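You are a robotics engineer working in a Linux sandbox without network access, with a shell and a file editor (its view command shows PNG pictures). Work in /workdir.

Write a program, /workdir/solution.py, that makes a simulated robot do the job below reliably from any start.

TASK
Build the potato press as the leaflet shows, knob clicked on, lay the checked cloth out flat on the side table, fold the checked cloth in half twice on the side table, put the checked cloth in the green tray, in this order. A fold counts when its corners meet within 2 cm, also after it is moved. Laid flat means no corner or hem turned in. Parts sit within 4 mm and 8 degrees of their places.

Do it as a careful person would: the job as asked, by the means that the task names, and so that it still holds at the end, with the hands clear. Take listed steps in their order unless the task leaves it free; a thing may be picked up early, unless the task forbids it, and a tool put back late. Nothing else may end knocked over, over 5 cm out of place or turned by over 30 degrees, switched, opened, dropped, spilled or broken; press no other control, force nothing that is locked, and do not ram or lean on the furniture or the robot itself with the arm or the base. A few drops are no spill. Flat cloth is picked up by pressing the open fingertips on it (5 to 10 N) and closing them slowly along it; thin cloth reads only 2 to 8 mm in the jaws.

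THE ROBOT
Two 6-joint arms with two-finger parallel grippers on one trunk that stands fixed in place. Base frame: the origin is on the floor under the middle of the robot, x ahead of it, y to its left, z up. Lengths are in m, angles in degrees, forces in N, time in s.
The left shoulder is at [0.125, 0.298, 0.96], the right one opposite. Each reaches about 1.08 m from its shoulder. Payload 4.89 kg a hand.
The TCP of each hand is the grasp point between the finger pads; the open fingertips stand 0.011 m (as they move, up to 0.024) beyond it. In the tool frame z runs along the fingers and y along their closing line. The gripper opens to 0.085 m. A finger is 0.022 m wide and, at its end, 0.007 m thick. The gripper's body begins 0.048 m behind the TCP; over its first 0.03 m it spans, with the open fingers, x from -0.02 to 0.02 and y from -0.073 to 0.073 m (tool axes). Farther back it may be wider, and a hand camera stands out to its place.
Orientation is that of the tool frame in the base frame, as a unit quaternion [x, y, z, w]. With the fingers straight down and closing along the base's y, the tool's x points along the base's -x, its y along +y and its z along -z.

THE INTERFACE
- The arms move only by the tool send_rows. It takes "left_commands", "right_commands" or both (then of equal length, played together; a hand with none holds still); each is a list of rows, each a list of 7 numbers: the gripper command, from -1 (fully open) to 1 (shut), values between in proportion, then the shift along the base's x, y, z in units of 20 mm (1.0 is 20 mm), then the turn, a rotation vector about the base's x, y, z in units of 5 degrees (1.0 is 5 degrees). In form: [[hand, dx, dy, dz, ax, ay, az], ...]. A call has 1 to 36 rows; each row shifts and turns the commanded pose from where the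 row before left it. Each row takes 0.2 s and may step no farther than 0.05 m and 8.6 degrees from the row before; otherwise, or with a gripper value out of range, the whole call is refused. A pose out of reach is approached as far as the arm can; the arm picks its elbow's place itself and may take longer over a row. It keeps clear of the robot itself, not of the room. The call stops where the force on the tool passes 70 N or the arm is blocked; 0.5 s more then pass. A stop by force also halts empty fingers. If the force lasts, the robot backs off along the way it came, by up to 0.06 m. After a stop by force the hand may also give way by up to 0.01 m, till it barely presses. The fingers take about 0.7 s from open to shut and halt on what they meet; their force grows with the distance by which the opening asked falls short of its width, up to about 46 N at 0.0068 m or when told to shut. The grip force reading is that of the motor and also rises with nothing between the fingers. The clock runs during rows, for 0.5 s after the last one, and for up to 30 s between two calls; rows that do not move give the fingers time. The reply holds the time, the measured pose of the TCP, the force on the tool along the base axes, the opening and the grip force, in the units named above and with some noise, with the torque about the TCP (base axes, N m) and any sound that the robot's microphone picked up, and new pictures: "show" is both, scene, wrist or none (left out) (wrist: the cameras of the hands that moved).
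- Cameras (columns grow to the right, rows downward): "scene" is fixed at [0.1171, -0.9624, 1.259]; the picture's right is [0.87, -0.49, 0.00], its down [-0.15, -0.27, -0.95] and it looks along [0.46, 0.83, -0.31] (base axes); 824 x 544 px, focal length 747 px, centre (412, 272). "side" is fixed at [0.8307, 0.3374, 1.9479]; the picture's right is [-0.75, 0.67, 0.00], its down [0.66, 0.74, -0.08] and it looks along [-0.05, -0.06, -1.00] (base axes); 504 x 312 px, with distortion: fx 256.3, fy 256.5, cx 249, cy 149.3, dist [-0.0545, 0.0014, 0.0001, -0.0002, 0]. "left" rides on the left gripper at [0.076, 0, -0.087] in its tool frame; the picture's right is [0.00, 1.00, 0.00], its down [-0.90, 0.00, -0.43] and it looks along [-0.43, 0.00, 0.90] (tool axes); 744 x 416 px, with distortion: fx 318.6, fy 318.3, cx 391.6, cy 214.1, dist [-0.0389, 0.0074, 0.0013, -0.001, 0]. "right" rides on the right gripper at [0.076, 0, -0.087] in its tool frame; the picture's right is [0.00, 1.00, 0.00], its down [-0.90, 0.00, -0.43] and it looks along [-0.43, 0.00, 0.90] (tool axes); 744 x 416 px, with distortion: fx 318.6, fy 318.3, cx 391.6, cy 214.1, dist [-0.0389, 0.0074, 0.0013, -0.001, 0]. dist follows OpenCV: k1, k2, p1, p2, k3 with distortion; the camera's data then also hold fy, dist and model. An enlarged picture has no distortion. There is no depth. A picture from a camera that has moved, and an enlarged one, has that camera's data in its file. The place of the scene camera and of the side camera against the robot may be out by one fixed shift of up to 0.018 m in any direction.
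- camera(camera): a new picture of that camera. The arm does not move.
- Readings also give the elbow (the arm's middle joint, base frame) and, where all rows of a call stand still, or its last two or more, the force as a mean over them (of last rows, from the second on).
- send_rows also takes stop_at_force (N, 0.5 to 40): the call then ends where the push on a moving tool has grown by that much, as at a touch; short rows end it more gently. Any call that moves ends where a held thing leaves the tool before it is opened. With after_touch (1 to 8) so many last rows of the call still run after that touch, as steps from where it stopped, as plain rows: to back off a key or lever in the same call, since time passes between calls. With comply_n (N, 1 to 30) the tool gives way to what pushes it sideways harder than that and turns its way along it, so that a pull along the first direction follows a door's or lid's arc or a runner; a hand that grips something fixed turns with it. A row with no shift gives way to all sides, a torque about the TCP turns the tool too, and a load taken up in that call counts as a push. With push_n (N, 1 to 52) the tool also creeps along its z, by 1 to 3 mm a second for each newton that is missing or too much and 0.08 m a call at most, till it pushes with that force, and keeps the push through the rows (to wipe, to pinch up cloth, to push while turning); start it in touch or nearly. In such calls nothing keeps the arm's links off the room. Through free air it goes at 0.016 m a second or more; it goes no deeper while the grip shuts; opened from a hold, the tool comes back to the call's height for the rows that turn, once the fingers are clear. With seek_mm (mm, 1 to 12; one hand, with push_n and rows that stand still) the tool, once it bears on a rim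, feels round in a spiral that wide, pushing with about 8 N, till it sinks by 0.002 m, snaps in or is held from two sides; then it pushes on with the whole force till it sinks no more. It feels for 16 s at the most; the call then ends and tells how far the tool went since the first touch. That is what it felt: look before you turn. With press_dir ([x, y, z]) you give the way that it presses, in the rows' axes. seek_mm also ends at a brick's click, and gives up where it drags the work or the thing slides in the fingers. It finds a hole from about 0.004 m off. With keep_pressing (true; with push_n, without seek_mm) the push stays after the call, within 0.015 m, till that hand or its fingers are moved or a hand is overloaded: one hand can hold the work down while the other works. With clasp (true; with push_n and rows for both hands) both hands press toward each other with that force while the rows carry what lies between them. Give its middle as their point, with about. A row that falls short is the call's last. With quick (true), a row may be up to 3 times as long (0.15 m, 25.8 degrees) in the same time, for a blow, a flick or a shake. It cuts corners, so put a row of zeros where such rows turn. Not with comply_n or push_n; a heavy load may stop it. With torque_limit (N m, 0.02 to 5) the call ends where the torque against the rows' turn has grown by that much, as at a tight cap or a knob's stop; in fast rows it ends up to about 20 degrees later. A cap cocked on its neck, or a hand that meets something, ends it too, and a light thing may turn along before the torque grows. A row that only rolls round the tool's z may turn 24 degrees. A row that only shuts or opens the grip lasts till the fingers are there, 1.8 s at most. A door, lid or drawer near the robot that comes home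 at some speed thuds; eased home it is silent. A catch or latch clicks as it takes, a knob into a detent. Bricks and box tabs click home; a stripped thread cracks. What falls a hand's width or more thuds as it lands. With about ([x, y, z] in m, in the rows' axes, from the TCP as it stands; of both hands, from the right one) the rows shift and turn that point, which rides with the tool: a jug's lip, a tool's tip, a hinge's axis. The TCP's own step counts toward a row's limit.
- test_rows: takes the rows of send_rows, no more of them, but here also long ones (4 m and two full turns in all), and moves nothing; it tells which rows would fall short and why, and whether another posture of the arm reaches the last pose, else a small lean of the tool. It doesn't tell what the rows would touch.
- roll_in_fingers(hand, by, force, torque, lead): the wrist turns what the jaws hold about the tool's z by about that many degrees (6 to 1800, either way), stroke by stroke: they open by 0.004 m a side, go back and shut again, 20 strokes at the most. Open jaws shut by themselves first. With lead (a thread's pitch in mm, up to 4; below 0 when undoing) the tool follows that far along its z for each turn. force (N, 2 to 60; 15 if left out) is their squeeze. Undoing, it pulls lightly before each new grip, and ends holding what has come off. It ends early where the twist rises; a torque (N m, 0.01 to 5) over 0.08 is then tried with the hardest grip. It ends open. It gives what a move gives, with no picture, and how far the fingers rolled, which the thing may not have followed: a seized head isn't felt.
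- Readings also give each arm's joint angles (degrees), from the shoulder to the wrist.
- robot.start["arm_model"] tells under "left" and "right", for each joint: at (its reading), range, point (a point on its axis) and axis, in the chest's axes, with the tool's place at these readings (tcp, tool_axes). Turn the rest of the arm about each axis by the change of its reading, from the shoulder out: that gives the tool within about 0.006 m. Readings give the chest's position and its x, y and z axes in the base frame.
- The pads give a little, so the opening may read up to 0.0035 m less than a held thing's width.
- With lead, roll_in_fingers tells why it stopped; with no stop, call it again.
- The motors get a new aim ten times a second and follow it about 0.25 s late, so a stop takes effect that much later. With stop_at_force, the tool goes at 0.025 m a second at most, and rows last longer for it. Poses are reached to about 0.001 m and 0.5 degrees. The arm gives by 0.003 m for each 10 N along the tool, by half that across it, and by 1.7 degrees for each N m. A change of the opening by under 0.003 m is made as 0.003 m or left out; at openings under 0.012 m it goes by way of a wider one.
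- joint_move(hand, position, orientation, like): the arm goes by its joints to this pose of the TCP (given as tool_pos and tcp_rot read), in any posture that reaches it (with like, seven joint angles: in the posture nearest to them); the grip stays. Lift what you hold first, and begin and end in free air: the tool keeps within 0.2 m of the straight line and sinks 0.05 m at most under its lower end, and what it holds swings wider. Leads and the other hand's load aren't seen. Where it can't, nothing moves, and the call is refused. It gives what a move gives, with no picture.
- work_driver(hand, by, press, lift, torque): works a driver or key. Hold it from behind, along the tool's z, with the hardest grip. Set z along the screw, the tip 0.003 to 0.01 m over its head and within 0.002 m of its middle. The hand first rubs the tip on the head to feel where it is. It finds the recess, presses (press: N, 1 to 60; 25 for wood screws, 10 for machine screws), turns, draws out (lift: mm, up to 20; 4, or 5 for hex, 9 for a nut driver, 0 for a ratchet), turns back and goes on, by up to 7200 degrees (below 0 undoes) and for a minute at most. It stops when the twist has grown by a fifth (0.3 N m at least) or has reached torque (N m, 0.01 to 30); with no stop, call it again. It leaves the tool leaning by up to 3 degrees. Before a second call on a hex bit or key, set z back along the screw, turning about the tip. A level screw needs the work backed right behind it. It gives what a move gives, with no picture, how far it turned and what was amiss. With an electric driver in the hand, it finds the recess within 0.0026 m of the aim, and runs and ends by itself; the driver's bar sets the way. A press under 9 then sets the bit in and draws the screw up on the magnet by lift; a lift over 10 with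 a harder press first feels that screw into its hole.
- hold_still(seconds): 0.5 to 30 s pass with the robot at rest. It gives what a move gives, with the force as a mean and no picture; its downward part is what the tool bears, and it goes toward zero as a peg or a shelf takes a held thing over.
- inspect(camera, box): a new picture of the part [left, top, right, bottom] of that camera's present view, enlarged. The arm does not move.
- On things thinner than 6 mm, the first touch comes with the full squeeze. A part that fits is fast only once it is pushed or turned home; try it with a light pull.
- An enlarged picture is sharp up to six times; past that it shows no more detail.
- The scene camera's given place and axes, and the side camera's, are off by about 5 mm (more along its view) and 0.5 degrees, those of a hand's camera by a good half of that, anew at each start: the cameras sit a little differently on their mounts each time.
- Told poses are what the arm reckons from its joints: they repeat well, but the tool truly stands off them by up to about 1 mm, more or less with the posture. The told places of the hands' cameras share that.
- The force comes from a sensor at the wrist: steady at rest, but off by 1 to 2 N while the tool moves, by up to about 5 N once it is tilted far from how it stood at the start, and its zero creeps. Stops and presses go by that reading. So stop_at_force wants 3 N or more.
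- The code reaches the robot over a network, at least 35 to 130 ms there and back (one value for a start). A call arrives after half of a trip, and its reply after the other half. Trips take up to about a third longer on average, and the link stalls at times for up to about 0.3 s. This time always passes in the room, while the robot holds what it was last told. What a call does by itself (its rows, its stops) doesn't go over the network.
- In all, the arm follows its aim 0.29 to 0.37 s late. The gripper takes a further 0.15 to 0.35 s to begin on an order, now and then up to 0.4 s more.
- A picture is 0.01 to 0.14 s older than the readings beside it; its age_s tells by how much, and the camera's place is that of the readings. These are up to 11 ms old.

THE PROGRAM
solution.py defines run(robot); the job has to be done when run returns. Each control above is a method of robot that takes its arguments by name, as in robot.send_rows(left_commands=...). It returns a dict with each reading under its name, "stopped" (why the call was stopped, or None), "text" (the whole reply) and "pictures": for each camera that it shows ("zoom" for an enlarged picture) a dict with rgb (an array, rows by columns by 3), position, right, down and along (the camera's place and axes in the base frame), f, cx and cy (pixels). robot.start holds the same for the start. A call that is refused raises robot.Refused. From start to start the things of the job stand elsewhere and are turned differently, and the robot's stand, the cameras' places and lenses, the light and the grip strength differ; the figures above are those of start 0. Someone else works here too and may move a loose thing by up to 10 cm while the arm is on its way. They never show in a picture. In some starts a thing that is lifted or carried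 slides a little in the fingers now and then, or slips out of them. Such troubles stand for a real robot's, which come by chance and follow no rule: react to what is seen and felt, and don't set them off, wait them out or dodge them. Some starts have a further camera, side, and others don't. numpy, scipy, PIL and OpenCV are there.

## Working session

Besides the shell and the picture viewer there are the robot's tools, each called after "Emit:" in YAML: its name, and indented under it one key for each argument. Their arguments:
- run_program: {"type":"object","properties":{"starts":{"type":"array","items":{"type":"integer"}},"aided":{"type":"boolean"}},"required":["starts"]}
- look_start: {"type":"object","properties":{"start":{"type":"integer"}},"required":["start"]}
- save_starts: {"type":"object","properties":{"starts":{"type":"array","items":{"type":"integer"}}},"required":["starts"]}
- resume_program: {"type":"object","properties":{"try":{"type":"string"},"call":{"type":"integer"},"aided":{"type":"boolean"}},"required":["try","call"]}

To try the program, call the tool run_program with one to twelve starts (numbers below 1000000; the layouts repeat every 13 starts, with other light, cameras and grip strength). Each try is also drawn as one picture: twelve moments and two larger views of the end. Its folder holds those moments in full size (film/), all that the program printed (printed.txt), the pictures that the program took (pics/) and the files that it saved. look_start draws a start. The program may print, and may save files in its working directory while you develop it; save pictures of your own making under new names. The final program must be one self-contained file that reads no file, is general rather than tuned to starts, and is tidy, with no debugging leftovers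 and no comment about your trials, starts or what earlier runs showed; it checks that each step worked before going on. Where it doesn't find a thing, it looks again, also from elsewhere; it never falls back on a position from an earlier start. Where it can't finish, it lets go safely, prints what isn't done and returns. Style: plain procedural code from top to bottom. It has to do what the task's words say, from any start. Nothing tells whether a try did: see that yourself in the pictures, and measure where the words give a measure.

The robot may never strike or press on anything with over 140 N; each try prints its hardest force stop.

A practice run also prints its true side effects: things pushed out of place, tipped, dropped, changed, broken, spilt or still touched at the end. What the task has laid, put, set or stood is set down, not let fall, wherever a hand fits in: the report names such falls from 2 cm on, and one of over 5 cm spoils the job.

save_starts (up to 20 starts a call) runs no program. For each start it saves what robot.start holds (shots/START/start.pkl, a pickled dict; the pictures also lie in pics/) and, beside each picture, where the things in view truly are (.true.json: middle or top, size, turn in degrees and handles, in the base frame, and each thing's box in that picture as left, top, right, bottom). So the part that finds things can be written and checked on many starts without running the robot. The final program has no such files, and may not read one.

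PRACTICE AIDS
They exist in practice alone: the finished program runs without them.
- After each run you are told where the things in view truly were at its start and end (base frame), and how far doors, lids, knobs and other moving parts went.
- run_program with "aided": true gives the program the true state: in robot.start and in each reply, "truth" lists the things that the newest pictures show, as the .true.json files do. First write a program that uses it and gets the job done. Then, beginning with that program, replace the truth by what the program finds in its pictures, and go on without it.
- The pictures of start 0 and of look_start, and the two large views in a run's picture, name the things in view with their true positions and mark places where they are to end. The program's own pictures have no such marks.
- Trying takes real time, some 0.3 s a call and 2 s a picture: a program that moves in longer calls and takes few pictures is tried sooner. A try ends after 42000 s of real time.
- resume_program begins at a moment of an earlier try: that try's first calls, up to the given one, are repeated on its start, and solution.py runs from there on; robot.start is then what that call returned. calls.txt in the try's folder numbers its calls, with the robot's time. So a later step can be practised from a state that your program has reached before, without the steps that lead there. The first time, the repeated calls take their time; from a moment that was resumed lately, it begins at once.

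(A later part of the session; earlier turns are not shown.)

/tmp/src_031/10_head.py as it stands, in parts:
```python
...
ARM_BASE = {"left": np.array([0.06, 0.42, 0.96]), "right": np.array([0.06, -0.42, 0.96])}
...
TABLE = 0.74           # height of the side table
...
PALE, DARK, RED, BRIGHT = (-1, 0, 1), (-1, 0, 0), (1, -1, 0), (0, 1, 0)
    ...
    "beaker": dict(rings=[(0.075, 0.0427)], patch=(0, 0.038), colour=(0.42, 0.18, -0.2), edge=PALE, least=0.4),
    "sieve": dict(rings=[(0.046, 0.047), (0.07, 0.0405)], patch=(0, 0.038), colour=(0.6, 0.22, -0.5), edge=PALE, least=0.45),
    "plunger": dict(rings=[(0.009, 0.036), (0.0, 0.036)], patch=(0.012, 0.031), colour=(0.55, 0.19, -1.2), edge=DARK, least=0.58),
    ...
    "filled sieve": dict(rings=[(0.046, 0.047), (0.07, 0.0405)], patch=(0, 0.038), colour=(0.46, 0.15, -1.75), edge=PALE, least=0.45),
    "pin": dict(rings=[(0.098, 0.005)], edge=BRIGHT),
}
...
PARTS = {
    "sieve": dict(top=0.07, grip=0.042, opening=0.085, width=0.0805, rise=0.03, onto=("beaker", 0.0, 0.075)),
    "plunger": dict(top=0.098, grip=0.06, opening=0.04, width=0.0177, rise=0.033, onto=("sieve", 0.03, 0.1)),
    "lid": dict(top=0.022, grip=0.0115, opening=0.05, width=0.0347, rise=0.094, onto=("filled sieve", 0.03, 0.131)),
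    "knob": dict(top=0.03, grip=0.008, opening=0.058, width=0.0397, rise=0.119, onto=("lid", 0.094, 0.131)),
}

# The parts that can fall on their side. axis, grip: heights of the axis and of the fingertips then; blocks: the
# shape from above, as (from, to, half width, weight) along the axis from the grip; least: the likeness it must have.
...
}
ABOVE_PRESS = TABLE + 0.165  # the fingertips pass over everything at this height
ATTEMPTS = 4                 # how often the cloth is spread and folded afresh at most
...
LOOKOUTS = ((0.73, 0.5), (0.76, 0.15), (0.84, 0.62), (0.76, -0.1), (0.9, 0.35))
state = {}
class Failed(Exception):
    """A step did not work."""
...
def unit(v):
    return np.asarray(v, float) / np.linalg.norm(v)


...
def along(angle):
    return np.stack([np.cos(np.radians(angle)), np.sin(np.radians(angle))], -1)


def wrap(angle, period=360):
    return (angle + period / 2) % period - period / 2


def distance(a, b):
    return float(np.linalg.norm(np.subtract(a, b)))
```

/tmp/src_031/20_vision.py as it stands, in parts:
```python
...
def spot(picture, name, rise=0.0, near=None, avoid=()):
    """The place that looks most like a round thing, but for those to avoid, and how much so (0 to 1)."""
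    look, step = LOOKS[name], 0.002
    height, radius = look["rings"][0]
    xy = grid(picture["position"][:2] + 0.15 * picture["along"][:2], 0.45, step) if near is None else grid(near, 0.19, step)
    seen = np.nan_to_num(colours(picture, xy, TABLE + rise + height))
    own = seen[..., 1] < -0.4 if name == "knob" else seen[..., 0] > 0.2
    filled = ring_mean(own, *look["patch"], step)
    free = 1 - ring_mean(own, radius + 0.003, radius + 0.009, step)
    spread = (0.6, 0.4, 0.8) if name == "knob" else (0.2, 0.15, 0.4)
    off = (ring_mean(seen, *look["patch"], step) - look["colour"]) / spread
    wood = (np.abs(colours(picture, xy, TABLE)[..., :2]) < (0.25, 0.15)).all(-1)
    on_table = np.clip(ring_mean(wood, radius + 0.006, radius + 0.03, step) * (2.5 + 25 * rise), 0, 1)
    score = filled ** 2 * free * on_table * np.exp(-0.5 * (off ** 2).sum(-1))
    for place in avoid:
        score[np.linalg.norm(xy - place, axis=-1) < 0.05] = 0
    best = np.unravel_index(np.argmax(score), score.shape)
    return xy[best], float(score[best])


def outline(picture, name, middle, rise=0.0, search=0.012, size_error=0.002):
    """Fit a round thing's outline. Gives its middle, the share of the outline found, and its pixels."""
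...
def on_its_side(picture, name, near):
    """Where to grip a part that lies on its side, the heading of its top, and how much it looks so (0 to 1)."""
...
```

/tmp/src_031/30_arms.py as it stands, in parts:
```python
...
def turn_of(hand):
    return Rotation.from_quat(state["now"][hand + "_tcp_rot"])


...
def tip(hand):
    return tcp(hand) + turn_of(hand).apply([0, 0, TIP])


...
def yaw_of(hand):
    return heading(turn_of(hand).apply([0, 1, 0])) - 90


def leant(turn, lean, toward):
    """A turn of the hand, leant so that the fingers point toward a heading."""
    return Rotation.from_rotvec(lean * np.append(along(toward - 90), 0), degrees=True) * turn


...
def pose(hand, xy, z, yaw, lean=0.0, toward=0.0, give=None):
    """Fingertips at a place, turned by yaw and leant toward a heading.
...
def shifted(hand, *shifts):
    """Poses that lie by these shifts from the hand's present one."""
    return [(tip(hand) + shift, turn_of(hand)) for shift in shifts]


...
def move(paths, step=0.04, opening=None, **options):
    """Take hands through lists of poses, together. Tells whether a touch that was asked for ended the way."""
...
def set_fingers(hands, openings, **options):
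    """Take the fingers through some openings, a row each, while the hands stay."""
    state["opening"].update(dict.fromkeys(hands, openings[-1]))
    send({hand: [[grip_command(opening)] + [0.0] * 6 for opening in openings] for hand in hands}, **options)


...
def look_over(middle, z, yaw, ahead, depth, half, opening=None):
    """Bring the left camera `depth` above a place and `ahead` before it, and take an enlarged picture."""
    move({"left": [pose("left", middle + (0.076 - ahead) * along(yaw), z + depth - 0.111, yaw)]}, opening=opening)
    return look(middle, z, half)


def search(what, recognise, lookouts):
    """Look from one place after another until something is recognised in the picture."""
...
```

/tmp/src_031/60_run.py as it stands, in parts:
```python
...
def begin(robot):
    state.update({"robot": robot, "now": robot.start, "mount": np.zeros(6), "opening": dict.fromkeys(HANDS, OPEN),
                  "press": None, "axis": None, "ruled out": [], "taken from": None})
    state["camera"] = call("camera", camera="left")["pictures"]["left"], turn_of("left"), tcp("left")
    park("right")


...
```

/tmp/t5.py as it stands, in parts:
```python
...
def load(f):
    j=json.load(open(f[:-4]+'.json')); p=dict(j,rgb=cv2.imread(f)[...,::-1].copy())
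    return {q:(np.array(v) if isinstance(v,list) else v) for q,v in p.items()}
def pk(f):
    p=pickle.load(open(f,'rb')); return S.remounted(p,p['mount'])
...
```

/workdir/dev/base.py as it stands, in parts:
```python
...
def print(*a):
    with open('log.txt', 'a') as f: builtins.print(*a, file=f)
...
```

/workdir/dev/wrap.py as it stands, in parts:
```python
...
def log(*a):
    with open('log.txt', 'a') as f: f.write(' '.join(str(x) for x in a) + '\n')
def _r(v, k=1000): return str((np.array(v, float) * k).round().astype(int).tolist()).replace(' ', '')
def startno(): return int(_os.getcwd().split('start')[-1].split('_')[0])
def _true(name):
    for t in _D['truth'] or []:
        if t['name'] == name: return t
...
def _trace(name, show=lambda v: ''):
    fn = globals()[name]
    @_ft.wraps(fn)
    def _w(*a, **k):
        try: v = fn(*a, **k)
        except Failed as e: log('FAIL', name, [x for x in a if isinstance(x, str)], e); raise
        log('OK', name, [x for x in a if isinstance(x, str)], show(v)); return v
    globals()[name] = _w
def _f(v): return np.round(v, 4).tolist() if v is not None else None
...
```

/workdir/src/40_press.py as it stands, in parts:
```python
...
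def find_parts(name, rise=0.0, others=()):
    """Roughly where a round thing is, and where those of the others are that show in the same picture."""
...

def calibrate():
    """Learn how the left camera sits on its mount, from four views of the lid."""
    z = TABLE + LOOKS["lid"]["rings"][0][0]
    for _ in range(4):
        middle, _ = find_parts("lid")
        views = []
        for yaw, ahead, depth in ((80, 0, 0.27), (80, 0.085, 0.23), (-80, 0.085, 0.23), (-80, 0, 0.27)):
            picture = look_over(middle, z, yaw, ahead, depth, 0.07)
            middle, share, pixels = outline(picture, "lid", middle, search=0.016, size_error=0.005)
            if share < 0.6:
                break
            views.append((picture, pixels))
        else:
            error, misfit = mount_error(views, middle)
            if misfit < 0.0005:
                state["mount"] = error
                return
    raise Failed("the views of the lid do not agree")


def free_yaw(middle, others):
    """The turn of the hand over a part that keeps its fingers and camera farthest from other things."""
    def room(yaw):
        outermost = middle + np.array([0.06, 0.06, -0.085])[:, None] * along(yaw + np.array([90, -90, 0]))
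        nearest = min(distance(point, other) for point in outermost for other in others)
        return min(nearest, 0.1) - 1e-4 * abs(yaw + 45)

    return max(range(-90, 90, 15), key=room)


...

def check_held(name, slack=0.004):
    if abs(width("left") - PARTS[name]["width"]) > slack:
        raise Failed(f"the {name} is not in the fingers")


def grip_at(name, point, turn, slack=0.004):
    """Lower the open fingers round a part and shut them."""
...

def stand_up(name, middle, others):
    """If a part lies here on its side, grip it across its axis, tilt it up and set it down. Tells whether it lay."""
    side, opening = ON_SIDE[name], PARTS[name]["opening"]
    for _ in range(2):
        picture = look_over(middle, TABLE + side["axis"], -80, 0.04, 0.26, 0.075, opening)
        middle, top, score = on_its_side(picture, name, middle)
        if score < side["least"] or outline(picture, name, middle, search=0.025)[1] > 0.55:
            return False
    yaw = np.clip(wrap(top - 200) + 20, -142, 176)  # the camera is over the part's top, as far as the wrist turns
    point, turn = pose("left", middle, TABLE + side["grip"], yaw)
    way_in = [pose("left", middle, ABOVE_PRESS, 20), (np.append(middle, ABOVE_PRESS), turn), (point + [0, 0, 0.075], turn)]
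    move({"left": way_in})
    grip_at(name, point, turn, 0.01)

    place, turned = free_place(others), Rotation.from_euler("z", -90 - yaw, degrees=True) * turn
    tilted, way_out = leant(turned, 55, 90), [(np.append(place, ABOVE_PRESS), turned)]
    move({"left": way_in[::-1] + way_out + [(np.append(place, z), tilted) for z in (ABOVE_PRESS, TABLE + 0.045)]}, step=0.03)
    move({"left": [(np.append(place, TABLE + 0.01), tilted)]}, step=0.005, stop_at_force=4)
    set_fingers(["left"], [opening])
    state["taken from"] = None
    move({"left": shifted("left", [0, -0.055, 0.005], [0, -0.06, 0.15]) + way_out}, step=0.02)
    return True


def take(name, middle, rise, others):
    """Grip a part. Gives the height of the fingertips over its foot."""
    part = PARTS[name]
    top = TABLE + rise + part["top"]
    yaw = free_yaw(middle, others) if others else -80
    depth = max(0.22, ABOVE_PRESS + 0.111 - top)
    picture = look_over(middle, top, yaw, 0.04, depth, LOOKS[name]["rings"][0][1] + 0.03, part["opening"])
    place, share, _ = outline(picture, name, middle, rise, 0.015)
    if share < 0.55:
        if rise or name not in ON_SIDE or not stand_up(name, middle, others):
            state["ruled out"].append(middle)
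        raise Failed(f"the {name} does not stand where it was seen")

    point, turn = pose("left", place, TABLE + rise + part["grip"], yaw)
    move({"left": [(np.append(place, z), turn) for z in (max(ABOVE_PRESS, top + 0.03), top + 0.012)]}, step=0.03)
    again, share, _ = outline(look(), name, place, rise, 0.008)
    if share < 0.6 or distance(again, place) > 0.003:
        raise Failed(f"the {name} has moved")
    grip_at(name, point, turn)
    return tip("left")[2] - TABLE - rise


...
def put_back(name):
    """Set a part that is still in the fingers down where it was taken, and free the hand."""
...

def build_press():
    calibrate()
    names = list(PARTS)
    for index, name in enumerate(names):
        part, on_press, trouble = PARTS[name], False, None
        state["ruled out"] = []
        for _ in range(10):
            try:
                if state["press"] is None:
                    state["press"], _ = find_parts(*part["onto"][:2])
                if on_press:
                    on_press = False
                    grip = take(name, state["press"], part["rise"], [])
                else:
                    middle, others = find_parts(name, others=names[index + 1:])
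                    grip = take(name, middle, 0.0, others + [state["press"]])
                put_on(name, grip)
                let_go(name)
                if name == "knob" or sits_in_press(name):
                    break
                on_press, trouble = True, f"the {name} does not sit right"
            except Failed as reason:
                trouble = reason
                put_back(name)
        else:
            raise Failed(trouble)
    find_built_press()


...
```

View /workdir/m.png

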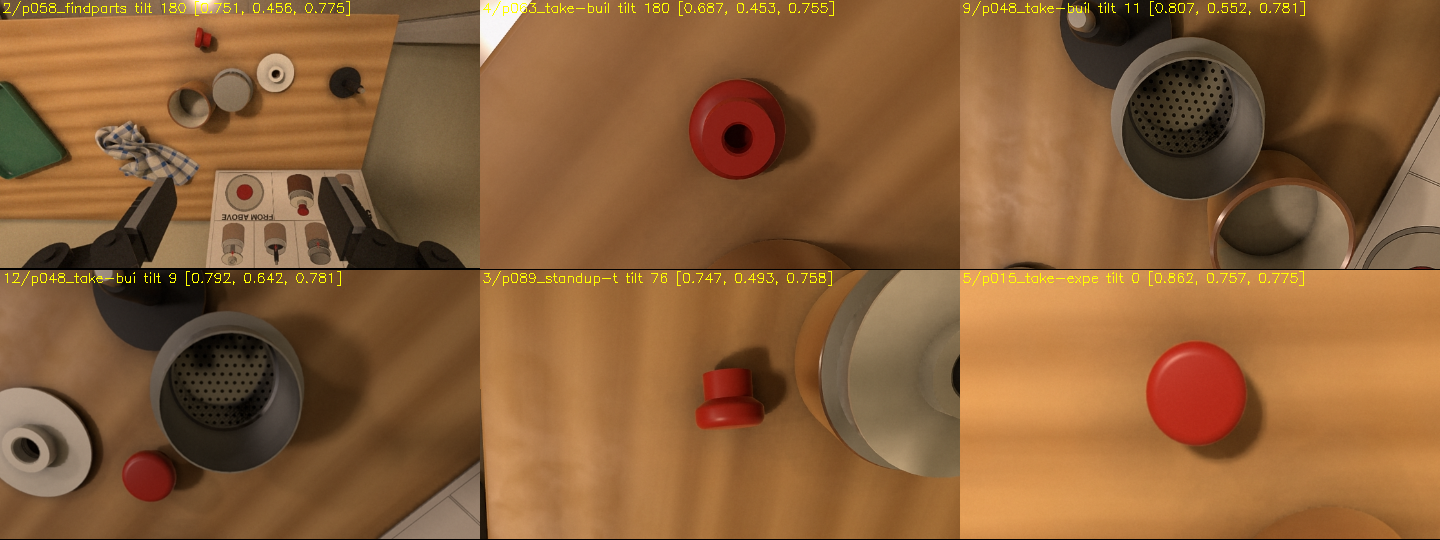

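```bash
cd /workdir && python - <<'E'
s=open('src/10_head.py').read()
a=s.index('# The parts that can fall'); b=s.index('ABOVE_PRESS = TABLE')
s=s[:a]+'''# The parts that can fall on their side. axis, grip: heights of the axis and of the fingertips then; turns: of
# the hand, from the part's top, at which it can be gripped; blocks: its shape from above, as (from, to, half
# width, weight) along the axis from the grip; least: the likeness it must have.
ON_SIDE = {
    "sieve": dict(axis=0.042, grip=0.022, turns=(180, 0), blocks=((-0.017, 0.017, 0.038, 1.5), (0.017, 0.052, 0.041, 0.5)), least=0.65),
    "knob": dict(axis=0.018, grip=0.008, turns=(180, 0, 90, -90), blocks=((-0.025, -0.008, 0.0135, 1), (-0.008, 0.009, 0.0195, 1)), least=0.85),
}
'''+s[b:]
s=s.replace('colour=(0.6, 0.22, -0.5), edge=PALE, least=0.45),','colour=(0.6, 0.22, -0.5), edge=PALE, least=0.36),')
s=s.replace('''    "pin": dict(''','''    "upturned sieve": dict(rings=[(0.026, 0.047), (0.068, 0.0385)], edge=PALE),
    "pin": dict(''')
open('src/10_head.py','w').write(s)

s=open('src/20_vision.py').read()
old='''    for place in avoid:
        score['''
new='''    score[np.linalg.norm(xy - ARM_BASE["left"][:2], axis=-1) > 1.02] = 0
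    for place in avoid:
        score['''
assert old in s; s=s.replace(old,new); open('src/20_vision.py','w').write(s)

s=open('src/40_press.py').read()
a=s.index('def free_yaw('); b=s.index('def check_held')
s=s[:a]+'''def free_yaw(middle, others, yaws=(-45, *range(-90, 90, 15))):
    """The turn of the hand over a part that keeps its fingers and camera farthest from other things; best the first."""
    def room(yaw):
        outermost = middle + np.array([0.06, 0.06, -0.085])[:, None] * along(yaw + np.array([90, -90, 0]))
        nearest = min(distance(point, other) for point in outermost for other in others)
        return min(nearest, 0.1) - 1e-4 * abs(yaw - yaws[0])

    return max(yaws, key=room)


'''+s[b:]
a=s.index('def stand_up('); b=s.index('def take(name')
s=s[:a]+'''def grip_on_fallen(name, middle, others):
    """How to grip a part that lies here on its side or upside down: pose, and the heading of its top. Else None."""
    side = ON_SIDE[name]
    for _ in range(2):
        picture = look_over(middle, TABLE + side["axis"], -80, 0.04, 0.26, 0.075, PARTS[name]["opening"])
        place, share, _ = outline(picture, "upturned sieve", middle, search=0.015)
        if name == "sieve" and share > 0.7:
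            yaw = free_yaw(place, others)
            return pose("left", place, TABLE + PARTS[name]["grip"], yaw), yaw + 180
        middle, top, score = on_its_side(picture, name, middle)
        if score < side["least"] or outline(picture, name, middle, search=0.025)[1] > 0.55:
            return None
    yaws = [yaw for yaw in wrap(top + np.array(side["turns"])) if yaw > -140]
    return pose("left", middle, TABLE + side["grip"], free_yaw(middle, others, yaws)), top


def stand_up(name, grasp, top, others):
    """Carry a fallen part to free room by the table's edge, and set it down there tilted up by most of a quarter turn.

    The hand can lean that far only with its camera over the part's top; else the part is just laid ready for that.
    """
    (point, turn), toward = grasp, 55
    way_in = [pose("left", point, ABOVE_PRESS, 20), (np.append(point[:2], ABOVE_PRESS), turn), (point + [0, 0, 0.075], turn)]
    move({"left": way_in})
    grip_at(name, point, turn, 0.014)

    places = [(state["edge"] + 0.07, y) for y in np.arange(0.14, 0.7, 0.02)]
    place = max(places, key=lambda place: min(distance(place, other) for other in others))
    turned = Rotation.from_euler("z", toward - top, degrees=True) * turn
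    tilted = leant(turned, 65, toward) if abs(wrap(yaw_of("left") + 180 - top)) < 45 else turned
    way_out = [(np.append(place, ABOVE_PRESS), turned), pose("left", place, ABOVE_PRESS, 20)]
    move({"left": way_in[::-1] + way_out[::-1] + [(np.append(place, z), tilted) for z in (ABOVE_PRESS, TABLE + 0.075)]}, step=0.03)
    move({"left": [(np.append(place, TABLE + 0.005), tilted)]}, step=0.005, stop_at_force=4)
    set_fingers(["left"], [PARTS[name]["opening"]])
    state["taken from"] = None
    back = tilted.apply([0, 0, -0.06]) * [1, 1, 0]
    move({"left": shifted("left", back + [0, 0, 0.01], back + [0, 0, 0.12]) + way_out}, step=0.02)


'''+s[b:]
old=s[s.index('        if rise or name not in ON_SIDE'):s.index('        raise Failed(f"the {name} does not stand')]
new='''        if name in ON_SIDE and not rise and (fallen := grip_on_fallen(name, middle, others)):
            stand_up(name, *fallen, others)
        else:
            state["ruled out"].append(middle)
'''
s=s.replace(old,new)
s=s.replace('def build_press():\n    calibrate()\n','def build_press():\n')
s=s.replace('        for _ in range(10):\n','        for _ in range(12):\n')
open('src/40_press.py','w').write(s)
s=open('src/60_run.py').read()
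old='''        build_press()
        done = 1
        state["edge"] = search("table's edge", front_edge, ((0.72, 0.1),) + LOOKOUTS)
'''
new='''        calibrate()
        state["edge"] = search("table's edge", front_edge, ((0.72, 0.1),) + LOOKOUTS)
        build_press()
        done = 1
'''
assert old in s; s=s.replace(old,new); open('src/60_run.py','w').write(s)
E
cat > dev/x_tip.py <<'E'


def _put(name, place, turned, lean, z0):
    tilted = leant(turned, lean, 55)
    here = tip('left')[:2]
    move({'left': [(np.append(here, ABOVE_PRESS + 0.03), turn_of('left')), pose('left', here, ABOVE_PRESS + 0.03, 20), (np.append(place, ABOVE_PRESS + 0.03), turned),
                   (np.append(place, ABOVE_PRESS + 0.03), tilted), (np.append(place, TABLE + z0), tilted)]})
    move({'left': [(np.append(place, TABLE + 0.005), tilted)]}, step=0.005, stop_at_force=4)
    set_fingers(['left'], [PARTS[name]['opening']]); state['taken from'] = None
    back = tilted.apply([0, 0, -0.06]) * [1, 1, 0]
    move({'left': shifted('left', back + [0, 0, 0.01], back + [0, 0, 0.12]) + [(np.append(place, ABOVE_PRESS), turned), pose('left', place, ABOVE_PRESS, 20)]}, step=0.02)


def _grab(name, middle, z, yaw):
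    point, turn = pose('left', middle, TABLE + z, yaw)
    move({'left': [pose('left', middle, ABOVE_PRESS, 20), (np.append(middle, ABOVE_PRESS), turn), (point + [0, 0, 0.075], turn)]})
    grip_at(name, point, turn, 0.014)


def _lay(name, top, near):
    state['ruled out'] = []
    press, _ = find_parts('beaker')
    middle, others = find_parts(name)
    take(name, middle, 0.0, [press])
    home = tip('left')[:2]
    if near: home = press + unit(home - press) * (0.085 if name == 'knob' else 0.125)
    strip = np.array([state['edge'] + 0.085, 0.14]); up = pose('left', strip, 0.8, -125)[1]
    _put(name, strip, up, 76 if name == 'sieve' else 58, 0.075)
    middle = strip
    for _ in range(2):
        middle, was, score = on_its_side(look_over(middle, TABLE + ON_SIDE[name]['axis'], -80, 0.04, 0.26, 0.075, PARTS[name]['opening']), name, middle)
    log('LAID', name, _r(middle), was, round(score, 2), _true('press ' + name).get('tilt'))
    if score < 0.8 or not 215 < was < 280: return
    _grab(name, middle, ON_SIDE[name]['grip'], was - 360)
    if top is None:
        _put(name, strip, up, 74, 0.085)
        picture = look_over(strip, TABLE + 0.04, -80, 0.04, 0.26, 0.075)
        middle = np.array(_true('press sieve')['centre'][:2])
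        log('UPTURNED', _true('press sieve').get('tilt'))
        _grab(name, outline(picture, 'upturned sieve', middle, search=0.008)[0], 0.042, -80)
        _put(name, home, pose('left', home, 0.8, -80)[1], 0, 0.06)
    else:
        _put(name, home, pose('left', home, 0.8, top)[1], 0, 0.045)
    log('TURNED', name, top)


def experiment(robot):
    begin(robot)
    calibrate()
    state["edge"] = search("table's edge", front_edge, ((0.72, 0.1),) + LOOKOUTS)
    k = startno() % 13
    tops = [-135, -105, -70, -40, -10, 10, 25, 50, 85, 115, 145, 170, 0]
    for name, top in (('sieve', None if k % 3 == 0 else tops[k]), ('knob', tops[(k * 5 + 3) % 12])):
        try: _lay(name, top, k % 2)
        except Failed as e: log('LAYFAIL', name, e); put_back(name)
    log('BUILD')
    try: build_press()
    except Failed as e: print(e)
_trace('on_its_side', lambda v: (_f(v[0]), v[1], round(v[2], 2)))
_trace('grip_on_fallen', lambda v: v and (_f(v[0][0]), round(v[1])))
E
dev/build.sh >/dev/null; cat > /tmp/t7.py <<'E'
exec(open('/tmp/t5.py').read().split("for k in ('036'")[0])
print('lying',[round(S.outline(load('runs/030_start149/pics/036_zoom.png'),'upturned sieve',np.array([0.93,0.64]),search=.015)[1],2),round(S.outline(pk('runs/017_start88/p033_take-buildpressZ.pkl'),'upturned sieve',np.array([.85,.53]),search=.015)[1],2)])
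sc=[]
for f in sorted(glob.glob('runs/029*/p*take*Z.pkl')):
    p=pk(f)
    for t in p['truth']:
        if t['name']=='press sieve' and abs(t['centre'][2]-.775)<.004 and np.linalg.norm(np.array(t['centre'][:2])-p['position'][:2])<.06:
            sc.append(round(S.outline(p,'upturned sieve',np.array(t['centre'][:2]),search=.015)[1],2))
print('upright',sc)
E
python /tmp/t7.py
```

```text
lying [0.34, 0.21]
upright [0.0, 0.0, 0.87, 0.0, 0.0, 0.0, 0.0, 0.0, 0.77, 0.0, 0.0, 0.0, 0.0, 0.0]
```

```bash
cd /workdir && wc -l src/*.py && cat src/40_press.py
```

```text
   93 src/10_head.py
  152 src/20_vision.py
  118 src/25_flat_vision.py
  171 src/30_arms.py
  273 src/40_press.py
  416 src/50_cloth.py
   44 src/60_run.py
 1267 total
# ---------------------------------------------------------------- the press

def find_parts(name, rise=0.0, others=()):
    """Roughly where a round thing is, and where those of the others are that show in the same picture."""
    avoid = state["ruled out"] + ([] if state["press"] is None else [state["press"]])

    def recognise(picture):
        middle, score = spot(picture, name, rise, avoid=avoid)
        if score > LOOKS[name]["least"] - 2 * rise:
            found = [spot(picture, other, avoid=avoid) for other in others]
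            return middle, [place for place, score in found if score > 0.5]

    try:
        return search(name, recognise, LOOKOUTS)
    except Failed:
        state["ruled out"] = []
        raise


def calibrate():
    """Learn how the left camera sits on its mount, from four views of the lid."""
    z = TABLE + LOOKS["lid"]["rings"][0][0]
    for _ in range(4):
        middle, _ = find_parts("lid")
        views = []
        for yaw, ahead, depth in ((80, 0, 0.27), (80, 0.085, 0.23), (-80, 0.085, 0.23), (-80, 0, 0.27)):
            picture = look_over(middle, z, yaw, ahead, depth, 0.07)
            middle, share, pixels = outline(picture, "lid", middle, search=0.016, size_error=0.005)
            if share < 0.6:
                break
            views.append((picture, pixels))
        else:
            error, misfit = mount_error(views, middle)
            if misfit < 0.0005:
                state["mount"] = error
                return
    raise Failed("the views of the lid do not agree")


def free_yaw(middle, others, yaws=(-45, *range(-90, 90, 15))):
    """The turn of the hand over a part that keeps its fingers and camera farthest from other things; best the first."""
    def room(yaw):
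        outermost = middle + np.array([0.06, 0.06, -0.085])[:, None] * along(yaw + np.array([90, -90, 0]))
        nearest = min(distance(point, other) for point in outermost for other in others)
        return min(nearest, 0.1) - 1e-4 * abs(yaw - yaws[0])

    return max(yaws, key=room)


def check_held(name, slack=0.004):
    if abs(width("left") - PARTS[name]["width"]) > slack:
        raise Failed(f"the {name} is not in the fingers")


def grip_at(name, point, turn, slack=0.004):
    """Lower the open fingers round a part and shut them."""
    if move({"left": [(point, turn)]}, step=0.01, stop_at_force=6) and tip("left")[2] > point[2] + 0.004:
        raise Failed(f"the fingers met something over the {name}")
    set_fingers(["left"], [0.0])
    state["taken from"] = tip("left"), turn_of("left")
    check_held(name, slack)


def grip_on_fallen(name, middle, others):
    """How to grip a part that lies here on its side or upside down: pose, and the heading of its top. Else None."""
    side = ON_SIDE[name]
    for _ in range(2):
        picture = look_over(middle, TABLE + side["axis"], -80, 0.04, 0.26, 0.075, PARTS[name]["opening"])
        place, share, _ = outline(picture, "upturned sieve", middle, search=0.015)
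        if name == "sieve" and share > 0.7:
            yaw = free_yaw(place, others)
            return pose("left", place, TABLE + PARTS[name]["grip"], yaw), yaw + 180
        middle, top, score = on_its_side(picture, name, middle)
        if score < side["least"] or outline(picture, name, middle, search=0.025)[1] > 0.55:
            return None
    yaws = [yaw for yaw in wrap(top + np.array(side["turns"])) if yaw > -140]
    return pose("left", middle, TABLE + side["grip"], free_yaw(middle, others, yaws)), top


def stand_up(name, grasp, top, others):
    """Carry a fallen part to free room by the table's edge, and set it down there tilted up by most of a quarter turn.

    The hand can lean that far only with its camera over the part's top; else the part is just laid ready for that.
    """
    (point, turn), toward = grasp, 55
    way_in = [pose("left", point, ABOVE_PRESS, 20), (np.append(point[:2], ABOVE_PRESS), turn), (point + [0, 0, 0.075], turn)]
    move({"left": way_in})
    grip_at(name, point, turn, 0.014)

    places = [(state["edge"] + 0.07, y) for y in np.arange(0.14, 0.7, 0.02)]
    place = max(places, key=lambda place: min(distance(place, other) for other in others))
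    turned = Rotation.from_euler("z", toward - top, degrees=True) * turn
    tilted = leant(turned, 65, toward) if abs(wrap(yaw_of("left") + 180 - top)) < 45 else turned
    way_out = [(np.append(place, ABOVE_PRESS), turned), pose("left", place, ABOVE_PRESS, 20)]
    move({"left": way_in[::-1] + way_out[::-1] + [(np.append(place, z), tilted) for z in (ABOVE_PRESS, TABLE + 0.075)]}, step=0.03)
    move({"left": [(np.append(place, TABLE + 0.005), tilted)]}, step=0.005, stop_at_force=4)
    set_fingers(["left"], [PARTS[name]["opening"]])
    state["taken from"] = None
    back = tilted.apply([0, 0, -0.06]) * [1, 1, 0]
    move({"left": shifted("left", back + [0, 0, 0.01], back + [0, 0, 0.12]) + way_out}, step=0.02)


def take(name, middle, rise, others):
    """Grip a part. Gives the height of the fingertips over its foot."""
    part = PARTS[name]
    top = TABLE + rise + part["top"]
    yaw = free_yaw(middle, others) if others else -80
    depth = max(0.22, ABOVE_PRESS + 0.111 - top)
    picture = look_over(middle, top, yaw, 0.04, depth, LOOKS[name]["rings"][0][1] + 0.03, part["opening"])
    place, share, _ = outline(picture, name, middle, rise, 0.015)
    if share < 0.55:
        if name in ON_SIDE and not rise and (fallen := grip_on_fallen(name, middle, others)):
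            stand_up(name, *fallen, others)
        else:
            state["ruled out"].append(middle)
        raise Failed(f"the {name} does not stand where it was seen")

    point, turn = pose("left", place, TABLE + rise + part["grip"], yaw)
    move({"left": [(np.append(place, z), turn) for z in (max(ABOVE_PRESS, top + 0.03), top + 0.012)]}, step=0.03)
    again, share, _ = outline(look(), name, place, rise, 0.008)
    if share < 0.6 or distance(again, place) > 0.003:
        raise Failed(f"the {name} has moved")
    grip_at(name, point, turn)
    return tip("left")[2] - TABLE - rise


def let_go(name):
    set_fingers(["left"], [min(OPEN, PARTS[name]["width"] + 0.016)])
    state["taken from"] = None
    move({"left": shifted("left", [0, 0, 0.04])}, step=0.025)


def put_back(name):
    """Set a part that is still in the fingers down where it was taken, and free the hand."""
    if state["taken from"]:
        set_fingers(["left"], [0.0] * 4)
    if state["taken from"] and width("left") > 0.008:
        point, turn = state["taken from"]
        if distance(tip("left"), point) > 0.025:
            above = point + [0, 0, 0.15]
            move({"left": shifted("left", [0, 0, above[2] - tip("left")[2]]) + [(above, turn), (point + [0, 0, 0.025], turn)]}, step=0.03)
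        move({"left": [(point - [0, 0, 0.005], turn)]}, step=0.005, stop_at_force=5)
    let_go(name)


def aim_at_press(name, z, turn):
    """With a part in hand at height z, find the middle of what it goes onto."""
    onto, rise, top = PARTS[name]["onto"]
    beside = 0.06 * unit(turn.apply([-1, 0, 0])[:2])
    for _ in range(3):
        move({"left": [(np.append(state["press"] + beside, z), turn)]}, step=0.04)
        check_held(name)
        picture = look(state["press"], TABLE + top, 0.065)
        middle, share, _ = outline(picture, onto, state["press"], rise, 0.015)
        stayed = state["axis"] is not None and distance(middle, state["axis"]) < 0.003
        if share > (0.35 if stayed else 0.55):
            state["press"] = state["axis"] = state["axis"] if stayed else middle
            pin, share, _ = outline(picture, "pin", middle, PARTS["plunger"]["rise"], 0.004)
            if name in ("lid", "knob") and share > 0.6 and distance(pin, middle) < 0.004:
                return pin if name == "knob" else (pin + state["axis"]) / 2
            return state["axis"]
        move({"left": shifted("left", np.append(beside, 0.06))})
        middle, score = spot(look(), onto, rise, near=state["press"])
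        if score < 0.2:
            break
        state["press"] = middle
    state["press"] = None
    raise Failed("the press is not where it was")


def put_on(name, grip):
    """Carry the part in hand to the press and lower it till it sits; the knob is pressed till it clicks."""
    part = PARTS[name]
    clear = TABLE + part["onto"][2] + grip
    seat = TABLE + part["rise"] + grip
    turn = pose("left", state["press"], seat, -80)[1] if turn_of("left").apply([0, 0, 1])[2] < -0.999 else turn_of("left")
    move({"left": shifted("left", [0, 0, max(clear + 0.04, TABLE + 0.115 + grip) - tip("left")[2]])}, step=0.04)
    check_held(name)
    for attempt in range(3):
        aim = aim_at_press(name, tip("left")[2], turn)
        move({"left": [(np.append(aim, z), turn) for z in (clear + 0.03, clear + 0.012)]}, step=0.03)
        check_held(name)
        touched = any(move({"left": [(np.append(aim, z), turn)]}, step=0.005, stop_at_force=5) for z in (seat + 0.01, seat - 0.008))
        if touched and tip("left")[2] > seat + (0.004 if attempt else 0.02):
            press_down(["left"], 10, 3, seek_mm=5)
        if touched and -0.006 < tip("left")[2] - seat < 0.02 and (name != "knob" or click()):
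            return
        move({"left": shifted("left", [0, 0, clear + 0.04 - tip("left")[2]])}, step=0.02)
    raise Failed(f"the {name} does not go into its place")


def click():
    """Press the knob home. Tells whether it was heard to click."""
    for force in (35, 52):
        if "snap" not in state["now"]["text"]:
            press_down(["left"], force, 10)
    return "snap" in state["now"]["text"]


def sits_in_press(name):
    """Look whether a part stands at its height and in the middle of the press."""
    part = PARTS[name]
    raise_hands(["left"])
    picture = look_over(state["press"], TABLE + part["rise"] + part["top"], -80, 0.02, 0.19, 0.07, OPEN)
    middle, share, _ = outline(picture, "pin" if name == "plunger" else name, state["press"], part["rise"], 0.008)
    return share > 0.55 and distance(middle, state["press"]) < 0.007


def build_press():
    names = list(PARTS)
    for index, name in enumerate(names):
        part, on_press, trouble = PARTS[name], False, None
        state["ruled out"] = []
        for _ in range(12):
            try:
                if state["press"] is None:
                    state["press"], _ = find_parts(*part["onto"][:2])
                if on_press:
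                    on_press = False
                    grip = take(name, state["press"], part["rise"], [])
                else:
                    middle, others = find_parts(name, others=names[index + 1:])
                    grip = take(name, middle, 0.0, others + [state["press"]])
                put_on(name, grip)
                let_go(name)
                if name == "knob" or sits_in_press(name):
                    break
                on_press, trouble = True, f"the {name} does not sit right"
            except Failed as reason:
                trouble = reason
                put_back(name)
        else:
            raise Failed(trouble)
    find_built_press()


def find_built_press():
    """Look closely where the finished press stands; if it is not there, search for it by its knob."""
    rise = PARTS["lid"]["rise"]
    raise_hands(["left"])
    for _ in range(4):
        picture = look_over(state["press"], TABLE + rise, -80, 0.02, 0.24, 0.08, OPEN)
        middle, share, _ = outline(picture, "lid", state["press"], rise, 0.02)
        if share > 0.55:
            state["press"] = middle
            return
        state["ruled out"].append(state["press"])
        state["press"], _ = find_parts("knob", PARTS["knob"]["rise"])
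    raise Failed("the press is not to be seen")


def make_room():
    """Slide the press to the left, in the fork of the open fingers, where it stands in the cloth's way."""
    for _ in range(4):
        press, goal = state["press"], state["tray side"] + 0.58
        if press[1] > goal - 0.02:
            return
        way = np.clip(heading((state["edge"] + 0.19 - press[0], goal - press[1])), 80, 100)
        end = press + along(way) * (goal - press[1]) / along(way)[1]

        def fork(behind, z):
            return pose("left", behind, z, way - 180, 45, way)

        raise_hands(["left"])
        move({"left": [fork(press - 0.07 * along(way), ABOVE_PRESS + 0.03)]}, opening=0.06)
        move({"left": [fork(press - 0.07 * along(way), TABLE + z) for z in (0.05, 0.018)]}, step=0.025)
        move({"left": [fork(end - 0.038 * along(way), TABLE + 0.018)]}, step=0.012)
        move({"left": [fork(end - 0.075 * along(way), z) for z in (TABLE + 0.02, ABOVE_PRESS + 0.03)]}, step=0.03)
        move({"left": [pose("left", end - 0.075 * along(way), ABOVE_PRESS + 0.03, -80)]})
        state["press"], state["ruled out"] = end, []
        find_built_press()
    raise Failed("the press stays in the cloth's way")
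```

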